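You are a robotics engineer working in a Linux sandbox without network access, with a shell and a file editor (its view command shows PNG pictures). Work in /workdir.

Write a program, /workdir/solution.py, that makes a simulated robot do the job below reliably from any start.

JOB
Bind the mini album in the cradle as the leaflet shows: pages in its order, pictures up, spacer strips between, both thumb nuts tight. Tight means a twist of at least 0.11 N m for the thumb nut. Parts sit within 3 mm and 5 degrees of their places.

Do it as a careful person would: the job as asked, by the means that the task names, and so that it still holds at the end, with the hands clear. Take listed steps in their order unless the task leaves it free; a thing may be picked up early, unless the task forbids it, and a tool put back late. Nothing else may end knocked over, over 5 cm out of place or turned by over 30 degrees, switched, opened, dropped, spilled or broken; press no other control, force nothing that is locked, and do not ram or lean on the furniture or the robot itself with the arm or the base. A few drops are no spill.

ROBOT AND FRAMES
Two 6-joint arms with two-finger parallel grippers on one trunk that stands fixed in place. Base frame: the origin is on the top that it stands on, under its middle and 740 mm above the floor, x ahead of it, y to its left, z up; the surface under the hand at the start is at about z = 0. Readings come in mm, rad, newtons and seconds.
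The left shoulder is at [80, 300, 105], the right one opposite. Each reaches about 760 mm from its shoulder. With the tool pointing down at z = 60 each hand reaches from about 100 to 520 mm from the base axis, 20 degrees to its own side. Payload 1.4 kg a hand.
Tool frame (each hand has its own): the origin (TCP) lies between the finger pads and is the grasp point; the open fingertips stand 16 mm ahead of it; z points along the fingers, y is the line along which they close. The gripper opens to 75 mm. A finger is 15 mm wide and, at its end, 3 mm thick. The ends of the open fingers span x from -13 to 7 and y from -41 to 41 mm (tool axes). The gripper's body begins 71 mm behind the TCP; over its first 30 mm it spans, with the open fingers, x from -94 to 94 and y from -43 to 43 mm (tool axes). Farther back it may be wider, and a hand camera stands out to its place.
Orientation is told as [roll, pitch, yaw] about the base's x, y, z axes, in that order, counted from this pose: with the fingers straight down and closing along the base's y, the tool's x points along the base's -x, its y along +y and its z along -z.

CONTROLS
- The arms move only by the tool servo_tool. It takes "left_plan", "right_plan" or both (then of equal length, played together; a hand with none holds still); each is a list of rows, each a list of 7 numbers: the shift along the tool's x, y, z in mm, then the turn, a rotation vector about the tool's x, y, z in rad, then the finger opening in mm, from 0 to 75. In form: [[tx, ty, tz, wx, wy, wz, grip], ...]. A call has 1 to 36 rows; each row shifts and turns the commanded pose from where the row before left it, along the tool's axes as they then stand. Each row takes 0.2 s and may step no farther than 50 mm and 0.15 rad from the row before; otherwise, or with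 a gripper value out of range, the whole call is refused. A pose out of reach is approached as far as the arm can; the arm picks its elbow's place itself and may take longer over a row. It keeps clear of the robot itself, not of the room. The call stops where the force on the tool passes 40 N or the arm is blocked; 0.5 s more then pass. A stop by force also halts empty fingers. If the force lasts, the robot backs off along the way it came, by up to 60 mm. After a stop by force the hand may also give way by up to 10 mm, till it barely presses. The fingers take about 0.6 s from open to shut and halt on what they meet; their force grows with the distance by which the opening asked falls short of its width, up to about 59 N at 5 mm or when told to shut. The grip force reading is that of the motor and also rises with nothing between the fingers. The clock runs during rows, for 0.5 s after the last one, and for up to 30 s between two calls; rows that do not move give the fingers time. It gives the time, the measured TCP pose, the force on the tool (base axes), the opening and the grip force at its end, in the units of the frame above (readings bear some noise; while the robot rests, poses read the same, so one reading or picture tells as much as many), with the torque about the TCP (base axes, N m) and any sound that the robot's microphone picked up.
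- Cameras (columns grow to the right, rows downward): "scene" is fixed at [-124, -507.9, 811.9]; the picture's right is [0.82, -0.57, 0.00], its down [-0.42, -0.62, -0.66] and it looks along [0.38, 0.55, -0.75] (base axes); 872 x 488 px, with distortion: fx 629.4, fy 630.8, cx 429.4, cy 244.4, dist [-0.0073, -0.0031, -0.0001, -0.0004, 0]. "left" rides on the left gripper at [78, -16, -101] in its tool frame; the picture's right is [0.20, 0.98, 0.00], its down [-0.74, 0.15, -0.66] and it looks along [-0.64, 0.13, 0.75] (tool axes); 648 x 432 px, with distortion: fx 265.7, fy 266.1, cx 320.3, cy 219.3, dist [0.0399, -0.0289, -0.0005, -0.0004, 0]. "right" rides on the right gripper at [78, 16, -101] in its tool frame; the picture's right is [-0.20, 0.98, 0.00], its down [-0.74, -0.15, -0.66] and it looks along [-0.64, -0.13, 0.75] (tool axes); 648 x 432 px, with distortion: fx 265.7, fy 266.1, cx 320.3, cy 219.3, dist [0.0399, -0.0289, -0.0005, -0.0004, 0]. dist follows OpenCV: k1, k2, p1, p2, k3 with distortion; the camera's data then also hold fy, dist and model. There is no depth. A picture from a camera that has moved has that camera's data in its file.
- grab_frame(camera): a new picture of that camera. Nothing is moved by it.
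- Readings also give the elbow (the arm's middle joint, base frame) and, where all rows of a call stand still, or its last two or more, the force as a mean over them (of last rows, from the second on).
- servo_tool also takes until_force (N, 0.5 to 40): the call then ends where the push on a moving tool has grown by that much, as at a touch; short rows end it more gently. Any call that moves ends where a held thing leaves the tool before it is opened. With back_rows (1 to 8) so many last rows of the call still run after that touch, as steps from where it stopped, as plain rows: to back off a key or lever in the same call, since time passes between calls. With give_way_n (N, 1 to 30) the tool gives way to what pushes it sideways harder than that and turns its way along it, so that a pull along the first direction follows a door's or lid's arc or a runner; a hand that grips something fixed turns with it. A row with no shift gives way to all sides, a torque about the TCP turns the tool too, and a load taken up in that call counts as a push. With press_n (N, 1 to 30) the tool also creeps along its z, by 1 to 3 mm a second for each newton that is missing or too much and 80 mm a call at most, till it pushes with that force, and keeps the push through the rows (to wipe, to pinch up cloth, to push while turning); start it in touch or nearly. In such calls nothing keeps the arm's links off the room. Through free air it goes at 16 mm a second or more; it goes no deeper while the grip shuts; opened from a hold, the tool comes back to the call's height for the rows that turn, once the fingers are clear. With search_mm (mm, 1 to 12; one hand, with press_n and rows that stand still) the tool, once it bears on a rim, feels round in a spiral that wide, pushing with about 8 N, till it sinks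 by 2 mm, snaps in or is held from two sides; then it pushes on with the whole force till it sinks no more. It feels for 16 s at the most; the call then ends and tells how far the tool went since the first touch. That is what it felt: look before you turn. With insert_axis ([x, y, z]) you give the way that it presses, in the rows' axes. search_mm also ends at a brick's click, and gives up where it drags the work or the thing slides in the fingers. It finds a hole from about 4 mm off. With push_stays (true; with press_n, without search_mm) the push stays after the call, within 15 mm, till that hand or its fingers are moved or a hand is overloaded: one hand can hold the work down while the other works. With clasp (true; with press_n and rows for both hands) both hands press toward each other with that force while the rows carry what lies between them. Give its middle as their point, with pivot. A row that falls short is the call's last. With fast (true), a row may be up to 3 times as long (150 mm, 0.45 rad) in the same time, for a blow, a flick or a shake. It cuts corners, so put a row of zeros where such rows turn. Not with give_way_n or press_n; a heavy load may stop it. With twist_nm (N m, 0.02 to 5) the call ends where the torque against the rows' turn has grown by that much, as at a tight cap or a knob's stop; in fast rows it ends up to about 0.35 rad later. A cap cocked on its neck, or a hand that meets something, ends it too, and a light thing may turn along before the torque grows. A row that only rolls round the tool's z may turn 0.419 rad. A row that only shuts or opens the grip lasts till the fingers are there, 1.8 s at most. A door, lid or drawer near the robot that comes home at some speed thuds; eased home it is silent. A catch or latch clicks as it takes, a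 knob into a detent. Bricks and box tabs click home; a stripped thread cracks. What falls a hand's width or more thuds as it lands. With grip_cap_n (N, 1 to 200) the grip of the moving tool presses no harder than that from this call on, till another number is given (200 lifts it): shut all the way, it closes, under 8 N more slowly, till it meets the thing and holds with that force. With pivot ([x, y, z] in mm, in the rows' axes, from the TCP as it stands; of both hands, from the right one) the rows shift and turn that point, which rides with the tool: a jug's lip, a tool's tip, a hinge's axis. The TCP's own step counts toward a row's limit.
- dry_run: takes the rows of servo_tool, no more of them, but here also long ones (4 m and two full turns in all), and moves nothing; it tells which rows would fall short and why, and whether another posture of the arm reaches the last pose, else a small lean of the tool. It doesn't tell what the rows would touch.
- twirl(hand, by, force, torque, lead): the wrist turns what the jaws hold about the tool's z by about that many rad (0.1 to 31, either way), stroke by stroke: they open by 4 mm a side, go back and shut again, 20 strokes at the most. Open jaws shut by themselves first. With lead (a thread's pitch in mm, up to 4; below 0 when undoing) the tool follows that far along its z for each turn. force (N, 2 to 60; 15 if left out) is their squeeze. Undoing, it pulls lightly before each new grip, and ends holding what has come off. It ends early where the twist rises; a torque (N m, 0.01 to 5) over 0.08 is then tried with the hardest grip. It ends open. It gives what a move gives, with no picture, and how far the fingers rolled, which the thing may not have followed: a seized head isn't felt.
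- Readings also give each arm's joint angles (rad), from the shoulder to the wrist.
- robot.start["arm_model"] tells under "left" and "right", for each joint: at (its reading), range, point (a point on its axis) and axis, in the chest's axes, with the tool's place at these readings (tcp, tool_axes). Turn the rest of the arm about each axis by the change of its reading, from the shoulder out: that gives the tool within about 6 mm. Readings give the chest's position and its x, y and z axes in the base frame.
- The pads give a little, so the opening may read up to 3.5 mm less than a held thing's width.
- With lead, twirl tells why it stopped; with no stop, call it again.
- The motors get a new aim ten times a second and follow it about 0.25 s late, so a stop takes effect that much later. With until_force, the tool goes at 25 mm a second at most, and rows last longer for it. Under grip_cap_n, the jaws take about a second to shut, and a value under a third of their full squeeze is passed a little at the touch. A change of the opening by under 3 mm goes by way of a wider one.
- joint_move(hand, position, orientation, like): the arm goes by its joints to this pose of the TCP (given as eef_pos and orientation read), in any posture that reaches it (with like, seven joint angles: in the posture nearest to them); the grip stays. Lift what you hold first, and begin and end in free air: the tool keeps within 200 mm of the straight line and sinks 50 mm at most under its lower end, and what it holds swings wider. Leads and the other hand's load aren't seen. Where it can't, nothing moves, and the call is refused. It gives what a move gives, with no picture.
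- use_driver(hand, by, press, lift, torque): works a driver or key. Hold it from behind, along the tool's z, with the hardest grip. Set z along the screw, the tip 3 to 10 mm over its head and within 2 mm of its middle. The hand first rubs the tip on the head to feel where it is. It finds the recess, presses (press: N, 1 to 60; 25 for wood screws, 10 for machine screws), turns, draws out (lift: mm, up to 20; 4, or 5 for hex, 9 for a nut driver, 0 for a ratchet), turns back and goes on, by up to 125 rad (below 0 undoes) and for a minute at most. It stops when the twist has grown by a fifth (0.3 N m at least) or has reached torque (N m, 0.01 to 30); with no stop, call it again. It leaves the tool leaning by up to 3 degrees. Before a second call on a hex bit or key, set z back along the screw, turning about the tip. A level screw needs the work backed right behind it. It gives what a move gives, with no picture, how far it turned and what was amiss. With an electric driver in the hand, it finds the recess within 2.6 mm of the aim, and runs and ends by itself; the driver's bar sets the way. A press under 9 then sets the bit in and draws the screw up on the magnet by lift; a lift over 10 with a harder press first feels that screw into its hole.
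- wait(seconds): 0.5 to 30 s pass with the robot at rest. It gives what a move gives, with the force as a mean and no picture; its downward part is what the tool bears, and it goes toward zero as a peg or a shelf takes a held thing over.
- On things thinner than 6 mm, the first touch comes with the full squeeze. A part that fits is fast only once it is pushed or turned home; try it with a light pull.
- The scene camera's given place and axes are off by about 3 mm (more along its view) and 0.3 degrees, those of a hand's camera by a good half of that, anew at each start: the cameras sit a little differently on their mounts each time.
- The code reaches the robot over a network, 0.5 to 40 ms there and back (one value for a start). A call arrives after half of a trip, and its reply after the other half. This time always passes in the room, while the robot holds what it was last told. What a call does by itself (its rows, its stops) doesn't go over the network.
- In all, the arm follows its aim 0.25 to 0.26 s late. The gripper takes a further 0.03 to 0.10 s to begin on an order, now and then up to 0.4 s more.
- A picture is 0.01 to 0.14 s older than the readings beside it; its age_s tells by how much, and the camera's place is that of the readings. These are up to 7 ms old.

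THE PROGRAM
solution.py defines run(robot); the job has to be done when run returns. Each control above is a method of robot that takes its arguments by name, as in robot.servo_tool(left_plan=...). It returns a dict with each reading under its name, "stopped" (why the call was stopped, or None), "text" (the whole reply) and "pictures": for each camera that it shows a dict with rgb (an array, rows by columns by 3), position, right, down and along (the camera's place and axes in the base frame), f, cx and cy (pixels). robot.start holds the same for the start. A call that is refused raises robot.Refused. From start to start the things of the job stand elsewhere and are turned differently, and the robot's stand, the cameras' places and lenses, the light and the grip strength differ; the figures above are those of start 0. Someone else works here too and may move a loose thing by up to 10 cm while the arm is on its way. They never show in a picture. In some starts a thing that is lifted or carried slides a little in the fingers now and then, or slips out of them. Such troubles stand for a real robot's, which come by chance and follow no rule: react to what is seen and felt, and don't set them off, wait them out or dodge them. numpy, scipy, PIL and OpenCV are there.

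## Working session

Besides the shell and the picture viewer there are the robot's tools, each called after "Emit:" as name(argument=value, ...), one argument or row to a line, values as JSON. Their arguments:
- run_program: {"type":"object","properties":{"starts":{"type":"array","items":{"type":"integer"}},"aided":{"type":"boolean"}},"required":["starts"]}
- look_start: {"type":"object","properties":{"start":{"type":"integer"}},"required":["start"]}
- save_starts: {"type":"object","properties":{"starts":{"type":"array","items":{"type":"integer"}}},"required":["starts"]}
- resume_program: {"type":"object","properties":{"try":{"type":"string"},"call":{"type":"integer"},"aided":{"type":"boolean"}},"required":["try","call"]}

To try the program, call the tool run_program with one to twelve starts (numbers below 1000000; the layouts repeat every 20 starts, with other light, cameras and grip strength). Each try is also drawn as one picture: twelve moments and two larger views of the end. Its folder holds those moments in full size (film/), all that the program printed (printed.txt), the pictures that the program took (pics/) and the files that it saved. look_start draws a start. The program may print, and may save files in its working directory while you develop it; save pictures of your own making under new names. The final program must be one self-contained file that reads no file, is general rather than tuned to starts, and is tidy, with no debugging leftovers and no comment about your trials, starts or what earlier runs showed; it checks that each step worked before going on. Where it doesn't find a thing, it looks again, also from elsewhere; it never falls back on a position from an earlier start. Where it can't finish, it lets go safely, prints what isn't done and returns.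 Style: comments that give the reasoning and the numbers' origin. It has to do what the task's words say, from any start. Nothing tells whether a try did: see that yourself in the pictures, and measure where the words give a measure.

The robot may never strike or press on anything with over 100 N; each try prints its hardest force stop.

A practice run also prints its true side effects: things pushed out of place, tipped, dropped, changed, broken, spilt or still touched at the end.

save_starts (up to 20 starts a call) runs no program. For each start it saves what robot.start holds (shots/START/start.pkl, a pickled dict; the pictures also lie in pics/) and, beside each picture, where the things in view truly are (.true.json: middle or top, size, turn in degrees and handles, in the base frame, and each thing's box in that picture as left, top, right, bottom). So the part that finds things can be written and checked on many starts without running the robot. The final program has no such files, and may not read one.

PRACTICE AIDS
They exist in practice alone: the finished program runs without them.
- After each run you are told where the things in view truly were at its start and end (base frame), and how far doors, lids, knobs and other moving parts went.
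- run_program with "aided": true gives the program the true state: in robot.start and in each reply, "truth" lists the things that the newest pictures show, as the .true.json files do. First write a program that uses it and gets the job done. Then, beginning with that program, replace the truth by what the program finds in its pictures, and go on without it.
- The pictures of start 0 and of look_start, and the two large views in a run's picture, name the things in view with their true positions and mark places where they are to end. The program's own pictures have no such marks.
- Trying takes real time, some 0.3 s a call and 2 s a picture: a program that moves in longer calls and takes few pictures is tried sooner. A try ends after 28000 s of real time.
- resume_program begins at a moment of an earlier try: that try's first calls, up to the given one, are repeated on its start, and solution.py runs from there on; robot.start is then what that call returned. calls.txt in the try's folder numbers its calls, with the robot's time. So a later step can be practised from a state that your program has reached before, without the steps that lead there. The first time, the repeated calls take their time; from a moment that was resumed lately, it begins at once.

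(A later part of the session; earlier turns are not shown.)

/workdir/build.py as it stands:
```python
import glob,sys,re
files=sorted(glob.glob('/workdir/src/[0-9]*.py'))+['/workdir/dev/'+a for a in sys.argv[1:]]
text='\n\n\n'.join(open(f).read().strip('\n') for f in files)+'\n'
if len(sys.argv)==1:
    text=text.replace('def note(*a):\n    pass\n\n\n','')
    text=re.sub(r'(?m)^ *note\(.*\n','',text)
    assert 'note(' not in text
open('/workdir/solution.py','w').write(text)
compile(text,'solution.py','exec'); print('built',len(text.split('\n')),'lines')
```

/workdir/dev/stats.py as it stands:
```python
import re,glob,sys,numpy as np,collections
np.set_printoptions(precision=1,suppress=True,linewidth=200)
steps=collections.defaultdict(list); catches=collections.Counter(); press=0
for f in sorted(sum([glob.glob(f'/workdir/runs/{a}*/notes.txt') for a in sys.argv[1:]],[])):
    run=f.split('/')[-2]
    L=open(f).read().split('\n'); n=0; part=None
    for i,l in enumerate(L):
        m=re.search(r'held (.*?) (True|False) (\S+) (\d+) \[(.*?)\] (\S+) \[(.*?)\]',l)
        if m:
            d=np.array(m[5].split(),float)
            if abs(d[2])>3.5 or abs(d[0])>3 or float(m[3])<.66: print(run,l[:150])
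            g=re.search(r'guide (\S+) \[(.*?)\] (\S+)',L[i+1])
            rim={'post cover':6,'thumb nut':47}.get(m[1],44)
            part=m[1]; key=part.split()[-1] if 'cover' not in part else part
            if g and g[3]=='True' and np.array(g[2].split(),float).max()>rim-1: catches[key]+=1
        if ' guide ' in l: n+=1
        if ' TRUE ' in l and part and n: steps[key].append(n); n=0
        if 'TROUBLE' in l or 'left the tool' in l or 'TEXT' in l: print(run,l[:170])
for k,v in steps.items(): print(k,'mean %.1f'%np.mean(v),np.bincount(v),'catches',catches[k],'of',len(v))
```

Emit:
run_program(
  starts=[201,211,366,193,194,195,196,197,198,199,332,321],
  aided=true,
)

```text
start 201: the program ran to its end; ended at 797 s after 643 calls; force stops 0; side effects: none; picture: runs/060_start201/film.png
truly, at the start (base frame, mm): binding cradle middle [248.0, 68.0, 23.0], turned 171.0 degrees; post cover middle [225.0, -245.0, 42.0], turned -90.0 degrees; spacer strip middle [182.0, -95.0, 22.0], turned -89.0 degrees; album page middle [335.0, 231.0, 23.0], turned -87.0 degrees; spacer strip middle [236.0, -95.0, 22.0], turned -92.0 degrees; album page middle [225.0, 381.0, 23.0], turned -89.0 degrees; spacer strip middle [290.0, -95.0, 22.0], turned -90.0 degrees; album page middle [335.0, 381.0, 23.0], turned -91.0 degrees; spacer strip middle [344.0, -95.0, 22.0], turned -88.0 degrees; album page middle [225.0, 231.0, 23.0], turned -93.0 degrees; spacer strip middle [398.0, -95.0, 22.0], turned -91.0 degrees; patterned cover middle [335.0, -245.0, 22.0], turned -92.0 degrees; thumb nut middle [360.0, 105.0, 14.0], turned 90.0 degrees; thumb nut middle [360.0, 35.0, 14.0], turned 90.0 degrees; drying rest middle [280.0, -245.0, 14.0],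 turned -90.0 degrees; drying rest middle [280.0, 235.0, 14.0], turned -90.0 degrees
truly, at the end (base frame, mm): binding cradle middle [248.0, 68.0, 23.0], turned 171.0 degrees; post cover middle [249.0, 68.0, 54.0], turned -9.0 degrees; album page middle [253.0, 67.0, 42.0], turned -8.0 degrees; album page middle [254.0, 67.0, 48.0], turned -9.0 degrees; album page middle [253.0, 67.0, 55.0], turned -9.0 degrees; album page middle [254.0, 66.0, 61.0], turned -9.0 degrees; patterned cover middle [249.0, 67.0, 66.0], turned -9.0 degrees; thumb nut middle [286.0, 81.0, 74.0], turned 70.0 degrees; thumb nut middle [217.0, 92.0, 74.0], turned 83.0 degrees; drying rest middle [280.0, 385.0, 14.0], turned -90.0 degrees; drying rest middle [280.0, -245.0, 14.0], turned -90.0 degrees; drying rest middle [280.0, 235.0, 14.0], turned -90.0 degrees; drying rest middle [290.0, -95.0, 14.0], turned -90.0 degrees; napkin middle [208.0, -682.0, 23.0], its own corners [[228.0, -654.0, 2.0], [259.0, -723.0, 20.0], [283.0, -735.0, 47.0], [115.0, -749.0, 0.0]], 27% lying open; project board middle [290.0, 70.0, 4.0], turned -90.0 degrees; napkin middle [-7.0, -669.0, 21.0], its own corners [[3.0, -625.0, 0.0], [46.0, -715.0, 7.0], [-73.0, -782.0, 0.0], [-120.0, -616.0, 0.0]], 35% lying open
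The album is bound and both nuts are tight.

start 211: the program ran to its end; ended at 815 s after 660 calls; force stops 0; side effects: none; picture: runs/060_start211/film.png
truly, at the start (base frame, mm): binding cradle middle [230.0, 20.0, 23.0], turned -90.0 degrees; post cover middle [225.0, -295.0, 42.0], turned -90.0 degrees; spacer strip middle [182.0, -145.0, 22.0], turned -89.0 degrees; album page middle [335.0, 181.0, 23.0], turned -87.0 degrees; spacer strip middle [236.0, -145.0, 22.0], turned -92.0 degrees; album page middle [225.0, 331.0, 23.0], turned -89.0 degrees; spacer strip middle [290.0, -145.0, 22.0], turned -90.0 degrees; album page middle [335.0, 331.0, 23.0], turned -91.0 degrees; spacer strip middle [344.0, -145.0, 22.0], turned -88.0 degrees; album page middle [225.0, 181.0, 23.0], turned -93.0 degrees; spacer strip middle [398.0, -145.0, 22.0], turned -91.0 degrees; patterned cover middle [335.0, -295.0, 22.0], turned -92.0 degrees; thumb nut middle [360.0, 55.0, 14.0], turned 90.0 degrees; thumb nut middle [360.0, -15.0, 14.0], turned 90.0 degrees; drying rest middle [280.0, 335.0, 14.0], turned -90.0 degrees; drying rest middle [280.0, -295.0, 14.0], turned -90.0 degrees
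truly, at the end (base frame, mm): binding cradle middle [230.0, 20.0, 23.0], turned -90.0 degrees; post cover middle [230.0, 20.0, 54.0], turned -90.0 degrees; album page middle [230.0, 15.0, 42.0], turned -90.0 degrees; album page middle [230.0, 15.0, 48.0], turned -90.0 degrees; spacer strip middle [248.0, 19.0, 43.0], turned -90.0 degrees; album page middle [230.0, 15.0, 55.0], turned -90.0 degrees; album page middle [230.0, 15.0, 61.0], turned -90.0 degrees; patterned cover middle [229.0, 20.0, 66.0], turned -90.0 degrees; thumb nut middle [249.0, -15.0, 74.0], turned 72.0 degrees; thumb nut middle [249.0, 55.0, 74.0], turned 74.0 degrees; drying rest middle [280.0, 335.0, 14.0], turned -90.0 degrees; drying rest middle [280.0, -295.0, 14.0], turned -90.0 degrees; drying rest middle [280.0, 185.0, 14.0], turned -90.0 degrees; drying rest middle [290.0, -145.0, 14.0], turned -90.0 degrees; napkin middle [208.0, -732.0, 23.0], its own corners [[228.0, -704.0, 2.0], [259.0, -773.0, 20.0], [283.0, -785.0, 47.0], [115.0, -799.0, 0.0]], 27% lying open; project board middle [290.0, 20.0, 4.0], turned -90.0 degrees
The album is bound and both nuts are tight.

start 366: the program ran to its end; ended at 797 s after 659 calls; force stops 0; side effects: none; picture: runs/060_start366/film.png
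truly, at the start (base frame, mm): binding cradle middle [230.0, 20.0, 23.0], turned -90.0 degrees; post cover middle [225.0, -295.0, 42.0], turned -90.0 degrees; spacer strip middle [182.0, -145.0, 22.0], turned -89.0 degrees; album page middle [335.0, 181.0, 23.0], turned -87.0 degrees; spacer strip middle [236.0, -145.0, 22.0], turned -92.0 degrees; album page middle [225.0, 331.0, 23.0], turned -89.0 degrees; spacer strip middle [290.0, -145.0, 22.0], turned -90.0 degrees; album page middle [335.0, 331.0, 23.0], turned -91.0 degrees; spacer strip middle [344.0, -145.0, 22.0], turned -88.0 degrees; album page middle [225.0, 181.0, 23.0], turned -93.0 degrees; spacer strip middle [398.0, -145.0, 22.0], turned -91.0 degrees; patterned cover middle [335.0, -295.0, 22.0], turned -92.0 degrees; thumb nut middle [360.0, 55.0, 14.0], turned 90.0 degrees; thumb nut middle [365.0, 3.0, 14.0], turned -169.0 degrees; drying rest middle [280.0, -295.0, 14.0], turned -90.0 degrees; drying rest middle [280.0, 335.0, 14.0], turned -90.0 degrees
truly, at the end (base frame, mm): binding cradle middle [230.0, 20.0, 23.0], turned -90.0 degrees; post cover middle [230.0, 20.0, 54.0], turned -90.0 degrees; album page middle [231.0, 15.0, 42.0], turned -90.0 degrees; album page middle [230.0, 15.0, 48.0], turned -91.0 degrees; album page middle [230.0, 16.0, 55.0], turned -91.0 degrees; album page middle [230.0, 15.0, 61.0], turned -91.0 degrees; patterned cover middle [230.0, 20.0, 66.0], turned -91.0 degrees; thumb nut middle [249.0, 55.0, 74.0], turned 78.0 degrees; thumb nut middle [249.0, -15.0, 74.0], turned -142.0 degrees; drying rest middle [280.0, 335.0, 14.0], turned -90.0 degrees; drying rest middle [280.0, -295.0, 14.0], turned -90.0 degrees; drying rest middle [280.0, 185.0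, 14.0], turned -90.0 degrees; drying rest middle [290.0, -145.0, 14.0], turned -90.0 degrees; napkin middle [208.0, -732.0, 23.0], its own corners [[228.0, -704.0, 2.0], [259.0, -773.0, 20.0], [283.0, -785.0, 47.0], [115.0, -799.0, 0.0]], 27% lying open; project board middle [290.0, 20.0, 4.0], turned -90.0 degrees; pen pot middle [595.0, -535.0, 49.0], turned 90.0 degrees
The album is bound and both nuts are tight.

start 193: the program ran to its end; ended at 767 s after 622 calls; force stops 0; side effects: none; picture: runs/060_start193/film.png
truly, at the start (base frame, mm): binding cradle middle [266.0, 68.0, 23.0], turned -67.0 degrees; post cover middle [275.0, -245.0, 42.0], turned -90.0 degrees; spacer strip middle [232.0, -95.0, 22.0], turned -89.0 degrees; album page middle [385.0, 231.0, 23.0], turned -87.0 degrees; spacer strip middle [286.0, -95.0, 22.0], turned -92.0 degrees; album page middle [275.0, 381.0, 23.0], turned -89.0 degrees; spacer strip middle [340.0, -95.0, 22.0], turned -90.0 degrees; album page middle [385.0, 381.0, 23.0], turned -91.0 degrees; spacer strip middle [394.0, -95.0, 22.0], turned -88.0 degrees; album page middle [275.0, 231.0, 23.0], turned -93.0 degrees; spacer strip middle [448.0, -95.0, 22.0], turned -91.0 degrees; patterned cover middle [385.0, -245.0, 22.0], turned -92.0 degrees; thumb nut middle [410.0, 105.0, 14.0], turned 90.0 degrees; thumb nut middle [421.0, 45.0, 14.0], turned -172.0 degrees; drying rest middle [330.0, 235.0, 14.0], turned -90.0 degrees; drying rest middle [330.0, -245.0, 14.0], turned -90.0 degrees
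truly, at the end (base frame, mm): binding cradle middle [266.0, 68.0, 23.0], turned -67.0 degrees; post cover middle [267.0, 68.0, 54.0], turned -67.0 degrees; album page middle [269.0, 63.0, 42.0], turned -67.0 degrees; album page middle [269.0, 63.0, 48.0], turned -67.0 degrees; album page middle [269.0, 64.0, 55.0], turned -66.0 degrees; album page middle [269.0, 63.0, 61.0], turned -67.0 degrees; patterned cover middle [267.0, 67.0, 66.0], turned -67.0 degrees; thumb nut middle [270.0, 107.0, 74.0], turned 68.0 degrees; thumb nut middle [298.0, 43.0, 74.0], turned 172.0 degrees; drying rest middle [330.0, 385.0, 14.0], turned -90.0 degrees; drying rest middle [330.0, -245.0, 14.0], turned -90.0 degrees; drying rest middle [330.0, 235.0, 14.0], turned -90.0 degrees; drying rest middle [340.0, -95.0, 14.0], turned -90.0 degrees; napkin middle [258.0, -682.0, 23.0], its own corners [[278.0, -654.0, 2.0], [309.0, -723.0, 20.0], [333.0, -735.0, 47.0], [165.0, -749.0, 0.0]], 27% lying open; project board middle [340.0, 70.0, 4.0], turned -90.0 degrees; napkin middle [43.0, -669.0, 21.0], its own corners [[53.0, -625.0, 0.0], [96.0, -715.0, 7.0], [-23.0, -782.0, 0.0], [-70.0, -616.0, 0.0]], 35% lying open
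The album is bound and both nuts are tight.

start 194: the program ran to its end; ended at 801 s after 672 calls; force stops 0; side effects: none; picture: runs/060_start194/film.png
truly, at the start (base frame, mm): binding cradle middle [230.0, 20.0, 23.0], turned -90.0 degrees; post cover middle [225.0, -295.0, 42.0], turned -90.0 degrees; spacer strip middle [182.0, -145.0, 22.0], turned -89.0 degrees; album page middle [335.0, 181.0, 23.0], turned -87.0 degrees; spacer strip middle [236.0, -145.0, 22.0], turned -92.0 degrees; album page middle [225.0, 331.0, 23.0], turned -89.0 degrees; spacer strip middle [290.0, -145.0, 22.0], turned -90.0 degrees; album page middle [335.0, 331.0, 23.0], turned -91.0 degrees; spacer strip middle [344.0, -145.0, 22.0], turned -88.0 degrees; album page middle [225.0, 181.0, 23.0], turned -93.0 degrees; spacer strip middle [398.0, -145.0, 22.0], turned -91.0 degrees; patterned cover middle [335.0, -295.0, 22.0], turned -92.0 degrees; thumb nut middle [360.0, 55.0, 14.0], turned 90.0 degrees; thumb nut middle [342.0, -3.0, 14.0], turned -89.0 degrees; drying rest middle [280.0, -295.0, 14.0], turned -90.0 degrees; drying rest middle [280.0, 335.0, 14.0], turned -90.0 degrees
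truly, at the end (base frame, mm): binding cradle middle [230.0, 20.0, 23.0], turned -90.0 degrees; post cover middle [230.0, 20.0, 54.0], turned -90.0 degrees; album page middle [230.0, 15.0, 42.0], turned -91.0 degrees; album page middle [230.0, 15.0, 48.0], turned -91.0 degrees; album page middle [229.0, 15.0, 55.0], turned -91.0 degrees; album page middle [229.0, 16.0, 61.0], turned -91.0 degrees; patterned cover middle [230.0, 19.0, 66.0], turned -91.0 degrees; thumb nut middle [249.0, 55.0, 73.0], turned 61.0 degrees; thumb nut middle [248.0, -15.0, 74.0], turned -76.0 degrees; drying rest middle [280.0, 335.0, 14.0], turned -90.0 degrees; drying rest middle [280.0, -295.0, 14.0], turned -90.0 degrees; drying rest middle [280.0, 185.0, 14.0], turned -90.0 degrees; drying rest middle [290.0, -145.0, 14.0], turned -90.0 degrees; napkin middle [208.0, -732.0, 23.0], its own corners [[228.0, -704.0, 2.0], [259.0, -773.0, 20.0], [283.0, -785.0, 47.0], [115.0, -799.0, 0.0]], 27% lying open; project board middle [290.0, 20.0, 4.0], turned -90.0 degrees; pen pot middle [595.0, -535.0, 49.0], turned 90.0 degrees
The album is bound and both nuts are tight.

start 195: the program ran to its end; ended at 783 s after 630 calls; force stops 0; side effects: none; picture: runs/060_start195/film.png
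truly, at the start (base frame, mm): binding cradle middle [234.0, 51.0, 23.0], turned 12.0 degrees; post cover middle [225.0, -245.0, 42.0], turned -90.0 degrees; spacer strip middle [182.0, -95.0, 22.0], turned -89.0 degrees; album page middle [335.0, 231.0, 23.0], turned -87.0 degrees; spacer strip middle [236.0, -95.0, 22.0], turned -92.0 degrees; album page middle [225.0, 381.0, 23.0], turned -89.0 degrees; spacer strip middle [290.0, -95.0, 22.0], turned -90.0 degrees; album page middle [335.0, 381.0, 23.0], turned -91.0 degrees; spacer strip middle [344.0, -95.0, 22.0], turned -88.0 degrees; album page middle [225.0, 231.0, 23.0], turned -93.0 degrees; spacer strip middle [398.0, -95.0, 22.0], turned -91.0 degrees; patterned cover middle [335.0, -245.0, 22.0], turned -92.0 degrees; thumb nut middle [360.0, 105.0, 14.0], turned 90.0 degrees; thumb nut middle [360.0, 35.0, 14.0], turned 90.0 degrees; drying rest middle [280.0, -245.0, 14.0], turned -90.0 degrees; drying rest middle [280.0, 235.0, 14.0], turned -90.0 degrees
truly, at the end (base frame, mm): binding cradle middle [234.0, 51.0, 23.0], turned 12.0 degrees; post cover middle [234.0, 51.0, 54.0], turned -168.0 degrees; album page middle [230.0, 49.0, 42.0], turned -168.0 degrees; spacer strip middle [239.0, 32.0, 50.0], turned -168.0 degrees; album page middle [231.0, 49.0, 48.0], turned -168.0 degrees; spacer strip middle [239.0, 32.0, 56.0], turned -168.0 degrees; album page middle [230.0, 49.0, 55.0], turned -168.0 degrees; spacer strip middle [239.0, 32.0, 37.0], turned -168.0 degrees; album page middle [230.0, 49.0, 61.0], turned -168.0 degrees; spacer strip middle [239.0, 32.0, 43.0], turned -168.0 degrees; patterned cover middle [234.0, 50.0, 66.0], turned -168.0 degrees; thumb nut middle [273.0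, 40.0, 73.0], turned 61.0 degrees; thumb nut middle [204.0, 25.0, 73.0], turned 68.0 degrees; drying rest middle [280.0, 385.0, 14.0], turned -90.0 degrees; drying rest middle [280.0, -245.0, 14.0], turned -90.0 degrees; drying rest middle [280.0, 235.0, 14.0], turned -90.0 degrees
The album is bound and both nuts are tight.

start 196: the program ran to its end; ended at 774 s after 634 calls; force stops 0; side effects: none; picture: runs/060_start196/film.png
truly, at the start (base frame, mm): binding cradle middle [230.0, 20.0, 23.0], turned -90.0 degrees; post cover middle [225.0, -295.0, 42.0], turned -90.0 degrees; spacer strip middle [182.0, -145.0, 22.0], turned -89.0 degrees; album page middle [335.0, 181.0, 23.0], turned -87.0 degrees; spacer strip middle [236.0, -145.0, 22.0], turned -92.0 degrees; album page middle [225.0, 331.0, 23.0], turned -89.0 degrees; spacer strip middle [290.0, -145.0, 22.0], turned -90.0 degrees; album page middle [335.0, 331.0, 23.0], turned -91.0 degrees; spacer strip middle [344.0, -145.0, 22.0], turned -88.0 degrees; album page middle [225.0, 181.0, 23.0], turned -93.0 degrees; spacer strip middle [398.0, -145.0, 22.0], turned -91.0 degrees; patterned cover middle [335.0, -295.0, 22.0], turned -92.0 degrees; thumb nut middle [360.0, 55.0, 14.0], turned 90.0 degrees; thumb nut middle [360.0, -15.0, 14.0], turned 90.0 degrees; drying rest middle [280.0, 335.0, 14.0], turned -90.0 degrees; drying rest middle [280.0, -295.0, 14.0], turned -90.0 degrees
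truly, at the end (base frame, mm): binding cradle middle [230.0, 20.0, 23.0], turned -90.0 degrees; post cover middle [230.0, 20.0, 54.0], turned -90.0 degrees; spacer strip middle [248.0, 20.0, 56.0], turned -90.0 degrees; album page middle [229.0, 16.0, 42.0], turned -90.0 degrees; spacer strip middle [248.0, 20.0, 37.0], turned -90.0 degrees; album page middle [230.0, 15.0, 48.0], turned -90.0 degrees; spacer strip middle [249.0, 20.0, 50.0], turned -90.0 degrees; album page middle [229.0, 15.0, 55.0], turned -90.0 degrees; spacer strip middle [248.0, 21.0, 43.0], turned 90.0 degrees; album page middle [229.0, 15.0, 61.0], turned -90.0 degrees; patterned cover middle [229.0, 20.0, 66.0], turned -90.0 degrees; thumb nut middle [249.0, -15.0, 74.0], turned 68.0 degrees; thumb nut middle [249.0, 55.0, 73.0], turned 73.0 degrees; drying rest middle [280.0, 335.0, 14.0], turned -90.0 degrees; drying rest middle [280.0, -295.0, 14.0], turned -90.0 degrees; drying rest middle [280.0, 185.0, 14.0], turned -90.0 degrees
The album is bound and both nuts are tight.

start 197: the program ran to its end; ended at 828 s after 702 calls; force stops 0; side effects: none; picture: runs/060_start197/film.png
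truly, at the start (base frame, mm): binding cradle middle [230.0, 20.0, 23.0], turned -90.0 degrees; post cover middle [225.0, -295.0, 42.0], turned -90.0 degrees; spacer strip middle [182.0, -145.0, 22.0], turned -89.0 degrees; album page middle [335.0, 181.0, 23.0], turned -87.0 degrees; spacer strip middle [236.0, -145.0, 22.0], turned -92.0 degrees; album page middle [225.0, 331.0, 23.0], turned -89.0 degrees; spacer strip middle [290.0, -145.0, 22.0], turned -90.0 degrees; album page middle [335.0, 331.0, 23.0], turned -91.0 degrees; spacer strip middle [344.0, -145.0, 22.0], turned -88.0 degrees; album page middle [225.0, 181.0, 23.0], turned -93.0 degrees; spacer strip middle [398.0, -145.0, 22.0], turned -91.0 degrees; patterned cover middle [335.0, -295.0, 22.0], turned -92.0 degrees; thumb nut middle [368.0, 65.0, 14.0], turned -97.0 degrees; thumb nut middle [372.0, 3.0, 14.0], turned -136.0 degrees; drying rest middle [280.0, 335.0, 14.0], turned -90.0 degrees; drying rest middle [280.0, -295.0, 14.0], turned -90.0 degrees
truly, at the end (base frame, mm): binding cradle middle [230.0, 20.0, 23.0], turned -90.0 degrees; post cover middle [230.0, 20.0, 54.0], turned -90.0 degrees; album page middle [230.0, 15.0, 42.0], turned -90.0 degrees; album page middle [230.0, 15.0, 48.0], turned -90.0 degrees; spacer strip middle [249.0, 19.0, 50.0], turned -90.0 degrees; album page middle [230.0, 15.0, 55.0], turned -91.0 degrees; spacer strip middle [249.0, 19.0, 37.0], turned 90.0 degrees; album page middle [230.0, 14.0, 61.0], turned -90.0 degrees; spacer strip middle [249.0, 19.0, 43.0], turned 90.0 degrees; patterned cover middle [230.0, 19.0, 66.0], turned -91.0 degrees; thumb nut middle [249.0, 55.0, 73.0], turned -141.0 degrees; thumb nut middle [249.0, -15.0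, 73.0], turned -138.0 degrees; drying rest middle [280.0, 335.0, 14.0], turned -90.0 degrees; drying rest middle [280.0, -295.0, 14.0], turned -90.0 degrees; drying rest middle [280.0, 185.0, 14.0], turned -90.0 degrees; drying rest middle [290.0, -145.0, 14.0], turned -90.0 degrees
The album is bound and both nuts are tight.

start 198: the program ran to its end; ended at 779 s after 615 calls; force stops 0; side effects: none; picture: runs/060_start198/film.png
truly, at the start (base frame, mm): binding cradle middle [230.0, 20.0, 23.0], turned -90.0 degrees; post cover middle [225.0, -295.0, 42.0], turned -90.0 degrees; spacer strip middle [182.0, -145.0, 22.0], turned -89.0 degrees; album page middle [335.0, 181.0, 23.0], turned -87.0 degrees; spacer strip middle [236.0, -145.0, 22.0], turned -92.0 degrees; album page middle [225.0, 331.0, 23.0], turned -89.0 degrees; spacer strip middle [290.0, -145.0, 22.0], turned -90.0 degrees; album page middle [335.0, 331.0, 23.0], turned -91.0 degrees; spacer strip middle [344.0, -145.0, 22.0], turned -88.0 degrees; album page middle [225.0, 181.0, 23.0], turned -93.0 degrees; spacer strip middle [398.0, -145.0, 22.0], turned -91.0 degrees; patterned cover middle [335.0, -295.0, 22.0], turned -92.0 degrees; thumb nut middle [360.0, 55.0, 14.0], turned 90.0 degrees; thumb nut middle [360.0, -15.0, 14.0], turned 90.0 degrees; drying rest middle [280.0, -295.0, 14.0], turned -90.0 degrees; drying rest middle [280.0, 335.0, 14.0], turned -90.0 degrees
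truly, at the end (base frame, mm): binding cradle middle [230.0, 20.0, 23.0], turned -90.0 degrees; post cover middle [230.0, 20.0, 54.0], turned -90.0 degrees; album page middle [231.0, 15.0, 42.0], turned -90.0 degrees; album page middle [230.0, 15.0, 48.0], turned -91.0 degrees; album page middle [230.0, 15.0, 55.0], turned -91.0 degrees; album page middle [230.0, 15.0, 61.0], turned -90.0 degrees; patterned cover middle [231.0, 19.0, 66.0], turned -91.0 degrees; thumb nut middle [249.0, 55.0, 73.0], turned 61.0 degrees; thumb nut middle [249.0, -15.0, 73.0], turned 96.0 degrees; drying rest middle [280.0, 335.0, 14.0], turned -90.0 degrees; drying rest middle [280.0, -295.0, 14.0], turned -90.0 degrees; drying rest middle [280.0, 185.0, 14.0], turned -90.0 degrees; drying rest middle [290.0, -145.0, 14.0], turned -90.0 degrees; napkin middle [208.0, -732.0, 23.0], its own corners [[228.0, -704.0, 2.0], [259.0, -773.0, 20.0], [283.0, -785.0, 47.0], [115.0, -799.0, 0.0]], 27% lying open; project board middle [290.0, 20.0, 4.0], turned -90.0 degrees; pen pot middle [595.0, -535.0, 49.0], turned 90.0 degrees
The album is bound and both nuts are tight.

start 199: the program ran to its end; ended at 757 s after 580 calls; force stops 0; side effects: none; picture: runs/060_start199/film.png
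truly, at the start (base frame, mm): binding cradle middle [228.0, 38.0, 23.0], turned -4.0 degrees; post cover middle [225.0, -295.0, 42.0], turned -90.0 degrees; spacer strip middle [182.0, -145.0, 22.0], turned -89.0 degrees; album page middle [335.0, 181.0, 23.0], turned -87.0 degrees; spacer strip middle [236.0, -145.0, 22.0], turned -92.0 degrees; album page middle [225.0, 331.0, 23.0], turned -89.0 degrees; spacer strip middle [290.0, -145.0, 22.0], turned -90.0 degrees; album page middle [335.0, 331.0, 23.0], turned -91.0 degrees; spacer strip middle [344.0, -145.0, 22.0], turned -88.0 degrees; album page middle [225.0, 181.0, 23.0], turned -93.0 degrees; spacer strip middle [398.0, -145.0, 22.0], turned -91.0 degrees; patterned cover middle [335.0, -295.0, 22.0], turned -92.0 degrees; thumb nut middle [345.0, 71.0, 14.0], turned 131.0 degrees; thumb nut middle [360.0, -15.0, 14.0], turned 90.0 degrees; drying rest middle [280.0, -295.0, 14.0], turned -90.0 degrees; drying rest middle [280.0, 335.0, 14.0], turned -90.0 degrees
truly, at the end (base frame, mm): binding cradle middle [228.0, 38.0, 23.0], turned -4.0 degrees; post cover middle [229.0, 38.0, 54.0], turned -4.0 degrees; album page middle [233.0, 38.0, 42.0], turned -4.0 degrees; spacer strip middle [229.0, 57.0, 37.0], turned 176.0 degrees; album page middle [233.0, 37.0, 48.0], turned -5.0 degrees; spacer strip middle [229.0, 57.0, 43.0], turned 175.0 degrees; album page middle [232.0, 38.0, 55.0], turned -4.0 degrees; patterned cover middle [228.0, 38.0, 66.0], turned -5.0 degrees; thumb nut middle [265.0, 54.0, 74.0], turned 121.0 degrees; thumb nut middle [195.0, 60.0, 74.0], turned 83.0 degrees; drying rest middle [280.0, 335.0, 14.0], turned -90.0 degrees; drying rest middle [280.0, -295.0, 14.0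], turned -90.0 degrees; drying rest middle [280.0, 185.0, 14.0], turned -90.0 degrees; drying rest middle [290.0, -145.0, 14.0], turned -90.0 degrees; napkin middle [208.0, -732.0, 23.0], its own corners [[228.0, -704.0, 2.0], [259.0, -773.0, 20.0], [283.0, -785.0, 47.0], [115.0, -799.0, 0.0]], 27% lying open; project board middle [290.0, 20.0, 4.0], turned -90.0 degrees
The album is bound and both nuts are tight.

start 332: the program ran to its end; ended at 798 s after 622 calls; force stops 0; side effects: none; picture: runs/060_start332/film.png
truly, at the start (base frame, mm): binding cradle middle [240.0, 9.0, 23.0], turned 165.0 degrees; post cover middle [225.0, -295.0, 42.0], turned -90.0 degrees; spacer strip middle [182.0, -145.0, 22.0], turned -89.0 degrees; album page middle [335.0, 181.0, 23.0], turned -87.0 degrees; spacer strip middle [236.0, -145.0, 22.0], turned -92.0 degrees; album page middle [225.0, 331.0, 23.0], turned -89.0 degrees; spacer strip middle [290.0, -145.0, 22.0], turned -90.0 degrees; album page middle [335.0, 331.0, 23.0], turned -91.0 degrees; spacer strip middle [344.0, -145.0, 22.0], turned -88.0 degrees; album page middle [225.0, 181.0, 23.0], turned -93.0 degrees; spacer strip middle [398.0, -145.0, 22.0], turned -91.0 degrees; patterned cover middle [335.0, -295.0, 22.0], turned -92.0 degrees; thumb nut middle [360.0, 55.0, 14.0], turned 90.0 degrees; thumb nut middle [360.0, -15.0, 14.0], turned 90.0 degrees; drying rest middle [280.0, 335.0, 14.0], turned -90.0 degrees; drying rest middle [280.0, -295.0, 14.0], turned -90.0 degrees
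truly, at the end (base frame, mm): binding cradle middle [240.0, 9.0, 23.0], turned 165.0 degrees; post cover middle [240.0, 9.0, 54.0], turned -16.0 degrees; album page middle [245.0, 8.0, 42.0], turned -16.0 degrees; album page middle [244.0, 7.0, 48.0], turned -16.0 degrees; album page middle [245.0, 8.0, 55.0], turned -16.0 degrees; album page middle [244.0, 7.0, 61.0], turned -16.0 degrees; patterned cover middle [240.0, 8.0, 66.0], turned -16.0 degrees; thumb nut middle [279.0, 18.0, 74.0], turned 67.0 degrees; thumb nut middle [212.0, 36.0, 74.0], turned 74.0 degrees; drying rest middle [280.0, 335.0, 14.0], turned -90.0 degrees; drying rest middle [280.0, -295.0, 14.0], turned -90.0 degrees; drying rest middle [280.0, 185.0, 14.0], turned -90.0 degrees; drying rest middle [290.0, -145.0, 14.0], turned -90.0 degrees; napkin middle [208.0, -732.0, 23.0], its own corners [[228.0, -704.0, 2.0], [259.0, -773.0, 20.0], [283.0, -785.0, 47.0], [115.0, -799.0, 0.0]], 27% lying open; project board middle [290.0, 20.0, 4.0], turned -90.0 degrees; pen pot middle [595.0, -535.0, 49.0], turned 90.0 degrees
The album is bound and both nuts are tight.

start 321: the program ran to its end; ended at 758 s after 592 calls; force stops 0; side effects: none; picture: runs/060_start321/film.png
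truly, at the start (base frame, mm): binding cradle middle [248.0, 68.0, 23.0], turned 171.0 degrees; post cover middle [225.0, -245.0, 42.0], turned -90.0 degrees; spacer strip middle [182.0, -95.0, 22.0], turned -89.0 degrees; album page middle [335.0, 231.0, 23.0], turned -87.0 degrees; spacer strip middle [236.0, -95.0, 22.0], turned -92.0 degrees; album page middle [225.0, 381.0, 23.0], turned -89.0 degrees; spacer strip middle [290.0, -95.0, 22.0], turned -90.0 degrees; album page middle [335.0, 381.0, 23.0], turned -91.0 degrees; spacer strip middle [344.0, -95.0, 22.0], turned -88.0 degrees; album page middle [225.0, 231.0, 23.0], turned -93.0 degrees; spacer strip middle [398.0, -95.0, 22.0], turned -91.0 degrees; patterned cover middle [335.0, -245.0, 22.0], turned -92.0 degrees; thumb nut middle [360.0, 105.0, 14.0], turned 90.0 degrees; thumb nut middle [360.0, 35.0, 14.0], turned 90.0 degrees; drying rest middle [280.0, -245.0, 14.0], turned -90.0 degrees; drying rest middle [280.0, 235.0, 14.0], turned -90.0 degrees
truly, at the end (base frame, mm): binding cradle middle [248.0, 68.0, 23.0], turned 171.0 degrees; post cover middle [249.0, 68.0, 54.0], turned -9.0 degrees; album page middle [253.0, 68.0, 42.0], turned -9.0 degrees; album page middle [253.0, 68.0, 48.0], turned -9.0 degrees; album page middle [253.0, 68.0, 55.0], turned -9.0 degrees; album page middle [254.0, 67.0, 61.0], turned -9.0 degrees; patterned cover middle [249.0, 68.0, 66.0], turned -9.0 degrees; thumb nut middle [286.0, 81.0, 74.0], turned 82.0 degrees; thumb nut middle [217.0, 92.0, 74.0], turned 87.0 degrees; drying rest middle [280.0, 385.0, 14.0], turned -90.0 degrees; drying rest middle [280.0, -245.0, 14.0], turned -90.0 degrees; drying rest middle [280.0, 235.0, 14.0], turned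 -90.0 degrees; drying rest middle [290.0, -95.0, 14.0], turned -90.0 degrees; napkin middle [208.0, -682.0, 23.0], its own corners [[228.0, -654.0, 2.0], [259.0, -723.0, 20.0], [283.0, -735.0, 47.0], [115.0, -749.0, 0.0]], 27% lying open; project board middle [290.0, 70.0, 4.0], turned -90.0 degrees; pen pot middle [595.0, -485.0, 49.0], turned 90.0 degrees
The album is bound and both nuts are tight.
```

```bash
cd /workdir && python dev/margins.py 060 && python dev/stats.py 060 | cut -c1-220; grep -c "found" runs/060_start*/notes.txt
```

```text
album                    n=  144 med 0.90 p5 0.80 low 0.75@060/211#26 0.77@060/366#32 0.78@060/321#27 0.79@060/201#207 0.79@060/211#220
cradle                   n=   12 med 0.95 p5 0.81 low 0.77@060/195#15 0.85@060/321#15 0.87@060/193#15 0.89@060/199#15 0.95@060/198#15
held page                n=  311 med 0.94 p5 0.88 low 0.84@060/197#56 0.85@060/201#74 0.86@060/196#69 0.86@060/196#72 0.86@060/197#129
held patterned cover     n=   81 med 0.92 p5 0.87 low 0.84@060/199#133 0.86@060/193#142 0.86@060/197#156 0.87@060/196#140 0.87@060/201#150
held post cover          n=   99 med 0.86 p5 0.80 low 0.72@060/197#23 0.76@060/197#21 0.76@060/197#22 0.78@060/197#26 0.79@060/193#23
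held spacer strip        n=  429 med 0.98 p5 0.92 low 0.85@060/193#112 0.86@060/193#89 0.89@060/196#80 0.89@060/211#123 0.89@060/211#90
held thumb nut           n=  154 med 0.82 p5 0.71 low 0.64@060/198#196 0.66@060/199#145 0.66@060/199#146 0.69@060/199#144 0.70@060/194#163
lying page               n=  161 med 0.97 p5 0.92 low 0.89@060/195#59 0.90@060/193#70 0.91@060/193#71 0.91@060/194#93 0.91@060/199#61
lying patterned cover    n=   36 med 0.93 p5 0.88 low 0.88@060/194#147 0.88@060/195#135 0.88@060/197#152 0.88@060/199#128 0.88@060/199#129
lying post cover         n=   38 med 0.88 p5 0.84 low 0.81@060/199#13 0.83@060/193#12 0.84@060/193#13 0.84@060/194#12 0.85@060/195#13
lying spacer strip       n=  193 med 0.99 p5 0.96 low 0.94@060/197#115 0.95@060/195#47 0.95@060/197#88 0.95@060/198#51 0.96@060/193#28
lying thumb nut          n=  117 med 0.88 p5 0.79 low 0.72@060/198#193 0.73@060/194#156 0.75@060/198#194 0.75@060/366#151 0.76@060/195#156
nut                      n=  974 med 0.91 p5 0.80 low 0.70@060/366#182 0.70@060/366#183 0.72@060/194#201 0.73@060/194#200 0.73@060/194#203
search cradle            n=   12 med 0.91 p5 0.88 low 0.86@060/197#8 0.90@060/193#8 0.90@060/194#8 0.90@060/198#8 0.90@060/332#8
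search page              n=   48 med 0.97 p5 0.95 low 0.94@060/194#8 0.94@060/366#8 0.95@060/195#8 0.95@060/195#8 0.95@060/211#8
search patterned cover   n=   12 med 0.95 p5 0.91 low 0.90@060/197#8 0.92@060/211#8 0.93@060/201#8 0.93@060/332#8 0.94@060/196#8
search post cover        n=   12 med 0.91 p5 0.84 low 0.82@060/197#8 0.85@060/196#8 0.87@060/198#8 0.89@060/194#8 0.89@060/195#8
search spacer strip      n=   60 med 0.99 p5 0.97 low 0.95@060/197#8 0.95@060/197#8 0.97@060/194#8 0.97@060/195#8 0.97@060/321#8
search thumb nut         n=   24 med 0.96 p5 0.93 low 0.93@060/199#8 0.93@060/332#8 0.94@060/193#8 0.94@060/201#8 0.94@060/366#8
seated                   n=  132 med 0.91 p5 0.84 low 0.79@060/194#21 0.79@060/197#29 0.80@060/194#59 0.82@060/196#25 0.82@060/366#27
060_start193 #46 c104 138s held red page True 0.95 193 [-0.1 0.01 5.23 0.59 -3.99 0.27] 57.20 [ 1.4 -0.5 2.8]
060_start193 #73 c168 207s held green page True 0.93 197 [-0.29 0.01 6.56 0.35 -1.61 0.36] 57.20 [-0.5 0.5 2.2]
060_start193 #99 c230 274s held yellow page True 0.88 199 [-0.21 -0.01 6. 0.15 -2.5 -0.02] 57.30 [1.1 0.2 1.3]
060_start195 #90 c212 255s held yellow page True 0.95 194 [-0.01 -0.05 9. 0.3 -4.58 -0.07] 56.90 [-1.5 0.8 0.9]
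060_start196 #15 c33 66s held post cover True 0.89 289 [-0.19 0.01 6.4 0.21 -1.44 0.09] 59.20 [1.2 3.8 2. ]
060_start196 #92 c216 257s held yellow page True 0.97 194 [-0.1 -0. 3.91 0.64 -1.32 0.32] 57.00 [ 0.8 -1.4 1.8]
060_start196 #136 c323 371s held patterned cover True 0.95 165 [-0.12 -0.01 7.04 -0.18 -2.92 -0.04] 59.20 [-0.5 -0.7 2.2]
060_start197 #105 c242 286s held yellow page True 0.92 189 [-0.23 -0.01 3.96 0.24 -1.83 0.06] 57.40 [ 0.9 -2.5 1.3]
060_start198 #196 c480 584s held thumb nut True 0.64 28 [ 0. 0.06 0.05 0. -0. -0. ] 18.60 [ 4.2 -5.4 1.3]
060_start199 #63 c148 191s held green page True 0.92 195 [-0.1 -0. 3.91 0.37 -1.43 0.15] 57.20 [ 2.2 -3.4 1.7]
060_start201 #104 c240 283s held yellow page True 0.93 199 [-0.4 0.01 5.78 0.45 -1.57 -0. ] 56.80 [ 2.3 -4.7 0.3]
post cover mean 6.2 [0 0 0 0 4 2 2 0 2 0 1 1] catches 1 of 12
strip mean 5.2 [ 0  0  0 16 13 11  6  5  3  4  1  0  0  1] catches 0 of 60
page mean 4.5 [ 0  0  0 19 12  6  4  1  5  1] catches 0 of 48
patterned cover mean 4.8 [0 0 0 5 1 3 2 0 0 0 0 1] catches 0 of 12
nut mean 4.4 [ 0  0  0  7 10  2  2  2  0  1] catches 0 of 24
runs/060_start193/notes.txt:1
runs/060_start194/notes.txt:1
runs/060_start195/notes.txt:1
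runs/060_start196/notes.txt:1
runs/060_start197/notes.txt:1
runs/060_start198/notes.txt:1
runs/060_start199/notes.txt:1
runs/060_start201/notes.txt:1
runs/060_start211/notes.txt:1
runs/060_start321/notes.txt:1
runs/060_start332/notes.txt:1
runs/060_start366/notes.txt:1
```

```bash
cd /workdir && for s in 201 211 366 193 194 195 196 197 198 199 332 321; do echo "== $s"; awk '/ cradle [01]/{p=1} p&&/(cradle|guide|lower|seated|STOP|TRUE)/{print} /TRUE/{if(p)exit}' runs/060_start$s/notes.txt | cut -c1-110 | sed 's/ c[0-9]* [0-9]*s//' ; done
```

```text
== 201
#8 search cradle 0.94 0.93 [-0.15 -0.07 0.28 0.25 0.47 0.21]
#15 cradle 0.95 153 [-0.56 0.1 0.01 0. -0.02 -0.05]
#16 guide 2.92 [14.05 14.47] False
#17 guide 1.70 [8.14 8.53] False
#18 guide 1.59 [ 9.45 10.04] False
#19 guide 0.81 [7.01 7.4 ] False
#20 guide 0.09 [7.59 8.18] False
#21 guide 0.23 [0.71 1.54] False
#21 lower 0.23 [0.71 1.54] False
#22 lower 0.28 [-0.12 0.38] False
#23 seated 0.84 346 [-0.18 0.15 0.06 -0.16 -0.04 -0.12] 0.32 [-0.01 0.12]
#23 TRUE ([247.0, 68.0, 54.0], -9.0, 0, [32.0, 76.0]) [248.2 68.23 32.05]
== 211
#8 search cradle 0.91 0.91 [ 0.08 0.12 -0.28 0.06 -0.27 0.01]
#15 cradle 0.98 140 [ 0.09 -0.04 0. 0. -0.01 0.07]
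#16 guide 2.24 [15.49 15.26] False
#17 guide 1.98 [8.14 8.48] False
#18 guide 0.61 [7.71 8. ] False
#19 guide 0.88 [1.54 1.67] False
#19 lower 0.88 [1.54 1.67] False
#20 lower 0.88 [0.46 0.73] False
#21 seated 0.83 346 [-0.05 0.87 0.06 0.03 -0.08 -0.14] 0.90 [0.09 0.03]
#21 TRUE ([230.0, 21.0, 54.0], -90.0, 0, [32.0, 76.0]) [229.57 20.97 31.71]
== 366
#8 search cradle 0.91 0.90 [-0.01 0.13 -0.25 0.1 -0.05 0. ]
#15 cradle 0.96 141 [ 0.07 -0.04 0. 0. -0.01 0.03]
#16 guide 1.81 [15.76 15.93] False
#17 guide 1.57 [8.64 9.24] False
#18 guide 1.17 [8.49 8.92] False
#19 guide 0.48 [8.08 8.5 ] False
#20 guide 0.83 [5.65 1.87] True
#21 guide 2.11 [7.16 5.93] False
#22 guide 1.79 [9.1 7.77] False
#23 guide 1.19 [8.65 8.73] False
#24 guide 0.39 [7.86 8.33] False
#25 guide 0.63 [1.95 1.76] False
#25 lower 0.63 [1.95 1.76] False
#26 lower 0.55 [0.48 0.47] False
#27 seated 0.82 346 [-0.29 -0.24 0.04 -0.03 -0.26 0.37] 0.70 [0.01 0.07]
#27 TRUE ([230.0, 20.0, 54.0], -90.0, 0, [32.0, 76.0]) [231.29 19.97 31.68]
== 193
#8 search cradle 0.90 0.89 [-0. -0.08 -0.32 -0.07 -0.15 0.08]
#15 cradle 0.87 142 [ 0.2 -0.06 0. 0.01 -0. 0.1 ]
#16 guide 1.66 [16.04 16.55] False
#17 guide 1.25 [8.08 8.91] False
#18 guide 0.77 [8.95 9.37] False
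#19 guide 2.15 [5.32 6.26] False
#20 guide 0.50 [8.71 9.52] False
#21 guide 1.03 [5.87 0.57] False
#22 guide 0.61 [7.82 6.82] False
#23 guide 0.78 [2.13 0.78] False
#23 lower 0.78 [2.13 0.78] False
#24 lower 0.55 [0.81 0.28] False
#25 seated 0.91 346 [ 0.02 -0.16 0.07 0.07 -0.2 0.35] 0.42 [0.06 0.09]
#25 TRUE ([266.0, 68.0, 54.0], -66.0, 0, [32.0, 76.0]) [267.49 67.86 31.69]
== 194
#8 search cradle 0.90 0.89 [ 0.01 -0.01 -0.25 0.03 -0.14 -0.02]
#16 cradle 0.99 137 [ 0.17 -0.09 0. 0. -0.01 -0.03]
#17 guide 1.35 [15.26 15.05] False
#18 guide 1.37 [8.11 9.18] False
#19 guide 0.43 [7.64 7.86] False
#20 guide 0.80 [0.6 0.81] False
#20 lower 0.80 [0.6 0.81] False
#21 seated 0.79 346 [-0.7 -0.25 -0.01 0.01 -0.24 0.01] 0.75 [ 0. -0.02]
#21 TRUE ([230.0, 19.0, 54.0], -90.0, 0, [32.0, 76.0]) [230.48 19.42 31.6 ]
== 195
#8 search cradle 0.94 0.94 [-0. -0.19 0.05 -0.3 0.11 0.05]
#15 cradle 0.77 146 [-0.5 0.01 -0. 0. -0.01 -0.24]
#16 guide 0.93 [11.99 12.11] False
#17 guide 1.03 [10.18 9.92] False
#18 guide 0.38 [8.32 8.21] False
#19 guide 0.44 [3.25 2.26] False
#19 lower 0.44 [3.25 2.26] False
#20 lower 0.29 [0.66 0.14] False
#21 seated 0.91 346 [-0.08 -0.05 0.1 0.05 -0.06 -0.04] 0.12 [0.17 0.04]
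#21 TRUE ([234.0, 51.0, 54.0], -168.0, 0, [32.0, 76.0]) [233.78 49.91 32.09]
== 196
#8 search cradle 0.91 0.93 [ 0. 0.07 -0.31 0. -0.22 0.02]
#15 cradle 0.96 144 [ 0.2 -0.11 0. 0. -0. -0.01]
#16 guide 1.66 [13.32 12.84] False
#17 guide 1.48 [8.45 8.74] False
#18 guide 1.55 [7.89 8.22] False
#19 guide 0.64 [8.73 9.02] False
#20 guide 1.06 [9.49 9.38] False
#21 guide 1.42 [6.81 7.54] False
#22 guide 0.39 [8.58 8.89] False
#23 guide 0.16 [2. 1.42] False
#23 lower 0.16 [2. 1.42] False
#24 lower 0.31 [0.69 1.28] False
#25 seated 0.82 346 [-0.08 -0.04 -0.05 -0.08 -0.42 0.12] 0.20 [-0.13 0.04]
#25 TRUE ([230.0, 20.0, 54.0], -90.0, 0, [32.0, 76.0]) [230.71 20.68 31.6 ]
== 197
#8 search cradle 0.86 0.90 [ 0.24 -0. -0.3 -0.09 -0.69 0.04]
#15 cradle 0.96 143 [ 0.15 0.03 0. 0. -0. -0.08]
#16 guide 0.90 [15.99 16.1 ] False
#17 guide 1.36 [9.72 9.74] False
#18 guide 1.35 [7.47 8.74] False
#19 guide 1.63 [6.22 6.64] False
#20 guide 1.04 [10.48 9.44] False
#21 guide 0.53 [9.29 7.47] False
#22 guide 0.58 [5.8 1.64] False
#23 guide 1.07 [6.96 5.84] False
#24 guide 1.56 [6.38 4.88] False
#25 guide 0.64 [10.25 8.82] False
#26 guide 0.68 [2.94 1.13] False
#26 lower 0.68 [2.94 1.13] False
#27 lower 0.68 [1.15 1.33] False
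#28 lower 0.63 [0.56 0.89] False
#29 seated 0.79 346 [-0.45 -0.08 0.01 -0.05 -0.22 0.28] 0.74 [-0.04 0.06]
#29 TRUE ([230.0, 20.0, 54.0], -90.0, 0, [32.0, 76.0]) [229.91 20.07 31.78]
== 198
#8 search cradle 0.90 0.92 [ 0.18 0.01 -0.27 0.01 -0.5 0.02]
#15 cradle 0.95 137 [ 0.15 -0.15 0. 0. -0. -0.01]
#16 guide 2.26 [14.15 13.7 ] False
#17 guide 1.06 [8.9 8.62] False
#18 guide 1.79 [5.93 6.33] False
#19 guide 1.30 [10.33 9.9 ] False
#20 guide 0.29 [8.55 8.71] False
#21 guide 0.43 [3.09 2.43] False
#21 lower 0.43 [3.09 2.43] False
#22 lower 0.63 [0.68 0.68] False
#23 seated 0.91 346 [ 0.22 -0.22 0.09 0. -0.07 0.13] 0.41 [0.09 0.08]
#23 TRUE ([230.0, 20.0, 54.0], -90.0, 0, [32.0, 76.0]) [227.07 21.95 31.74]
== 199
#8 search cradle 0.95 0.94 [-0.01 0.11 0. 0.16 0.13 -0.04]
#15 cradle 0.89 159 [-0.49 0.07 0.01 0. -0.02 0.01]
#16 guide 1.08 [14.92 15.24] False
#17 guide 1.16 [8.25 8.71] False
#18 guide 0.59 [8.34 8.78] False
#19 guide 0.48 [1.48 2.45] False
#19 lower 0.48 [1.48 2.45] False
#20 lower 0.42 [0.05 0.75] False
#21 seated 0.85 346 [-0.18 -0.05 0.11 -0.3 -0.04 0.02] 0.19 [0.05 0.16]
#21 TRUE ([227.0, 38.0, 54.0], -4.0, 0, [32.0, 76.0]) [227.69 37.87 32.09]
== 332
#8 search cradle 0.90 0.90 [-0.07 -0.05 0.06 0.07 0.24 0.1 ]
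#16 cradle 0.97 154 [-0.58 0.15 0.01 -0. -0.02 -0.02]
#17 guide 2.58 [15.06 15.62] False
#18 guide 0.48 [9.32 9.9 ] False
#19 guide 1.85 [5.77 1.81] False
#20 guide 0.62 [6.25 5.47] False
#21 guide 0.51 [1.16 0.82] False
#21 lower 0.51 [1.16 0.82] False
#22 seated 0.83 346 [-0.19 -0.3 0.06 -0.2 -0.02 -0.03] 0.39 [-0. 0.13]
#22 TRUE ([239.0, 9.0, 54.0], -15.0, 0, [32.0, 76.0]) [241.37 7.82 32.01]
== 321
#8 search cradle 0.93 0.91 [-0.1 -0.05 0.2 0.19 0.33 0.16]
#15 cradle 0.85 150 [ 0.09 -0.09 0. 0. 0. -0.02]
#16 guide 1.55 [13.8 14.17] False
#17 guide 0.72 [8.19 8.59] False
#18 guide 0.65 [8.4 8.95] False
#19 guide 0.22 [8.1 8.58] False
#20 guide 0.58 [2.33 2.13] False
#20 lower 0.58 [2.33 2.13] False
#21 lower 0.32 [0.32 0.16] False
#22 seated 0.84 346 [ 0.06 -0.03 -0.01 0.28 -0.08 0.14] 0.18 [-0.04 0.03]
#22 TRUE ([248.0, 68.0, 54.0], -9.0, 0, [32.0, 76.0]) [247.74 68.7 32.05]
```

```bash
cd /workdir && sed -n 292,345p src/70_job.py && python build.py && awk 'length>120{print FILENAME": "FNR}' solution.py; grep -n -i -E "note\(|truth|open\(|pickle|trial|start [0-9]|earlier run|debug|TODO" solution.py; python -m pyflakes solution.py 2>&1 | head; md5sum solution.py; cp solution.py dev/keep/final_061.py; rm -rf dev/keep/src_061; cp -r src dev/keep/src_061; ls runs | tail -3
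```

```text
                slid = fit_around(part, [view], raised(guess, -drop), part.slip, enough=enough)
                result = slid if slid.share > result.share + 0.08 else result
        note('held', part.name, view.sure, result.share, result.count, difference(arm.in_hand, inverse(arm.pose) @ result.pose), arm.opening, arm.read('contact_force'))
        if result.share < part.least_held_share or result.count < part.least_count:
            raise Trouble(f"the {part.name} is not in the fingers as it was")
        part.pose, arm.in_hand, arm.load_share = result.pose, inverse(arm.pose) @ result.pose, result.share
        return view

    def reach_for(self, arm, part, grasp):
        """Bring the open fingers down round the part."""
        def goal(height):
            pose = part.pose @ raised(grasp, height)
            return frame(arm.nearest(pose)[:3, :3], pose[:3, 3])

        arm.grip = part.width + 13
        self.travel(arm, goal(part.height + 27))
        self.see_lying(arm, part)
        for attempt in range(5):
            # The rests' cross-bars, 4 mm high, lie 9 mm beside the parts: the fingers close in before they pass them.
            free = arm.go(goal(0 if attempt else 4), pace=8, until_force=2 * TOUCH)
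            self.see_lying(arm, part)
            error = (goal(0) - arm.pose)[:3, 3]
            note('grasp error', error, arm.read('contact_force'))
            if arm.presses or not free:
                if carry(inverse(part.pose) @ arm.pose, (0, 0, FINGERTIP))[2] > part.thick / 2 + 2:
                    raise Trouble(f"the fingers met something beside the {part.name}")
                return
            if attempt and abs(error[2]) < 0.9 + 0.2 * attempt and np.linalg.norm(error[:2]) < 1.2 + 0.3 * attempt:
                return
            arm.grip = part.width + 8

    def take(self, arm, part, grasp):
        self.reach_for(arm, part, grasp)
        arm.set_grip(0, grip_cap_n=SQUEEZE)
        note('shut', arm.opening, arm.read('finger_force'))
        if not arm.spans(part):
            raise Trouble(f"the fingers did not close on the {part.name}")
        # Shutting centres and squares the part between the fingers.
        x, _, z = (inverse(arm.pose) @ part.pose)[:3, 3]
        arm.load, arm.in_hand, arm.load_share = part, frame(inverse(grasp)[:3, :3], (x, 0, z)), 1.0
        arm.taken_from = start = arm.pose
        if isinstance(part, Nut):
            # Shutting may jolt it up by 4 mm. Pressed back onto the ground it has a known height,
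            # so that a picture shows where it sits along the pads.
            part.pose = start @ arm.in_hand
            arm.go(raised(start, -6), pace=3)
            self.see_lying(arm, part)
            arm.in_hand = inverse(arm.pose) @ part.pose
        elif self.album.spears(part):  # hanging aslant on a post, it is wedged till it lies level
            start = level(*part.pose[:2, 3], carry(part.pose, part.holes)[:, 2].max(), yaw_of(part.pose))
            start = start @ inverse(arm.in_hand)
            arm.go(start, pace=3)
        arm.go(raised(start, 18), pace=6)
        self.see_held(arm)
built 1887 lines
python3.13: No module named pyflakes
adb501cccf8f9a14b307fa1c104b8cb4  solution.py
060_start321
060_start332
060_start366
```

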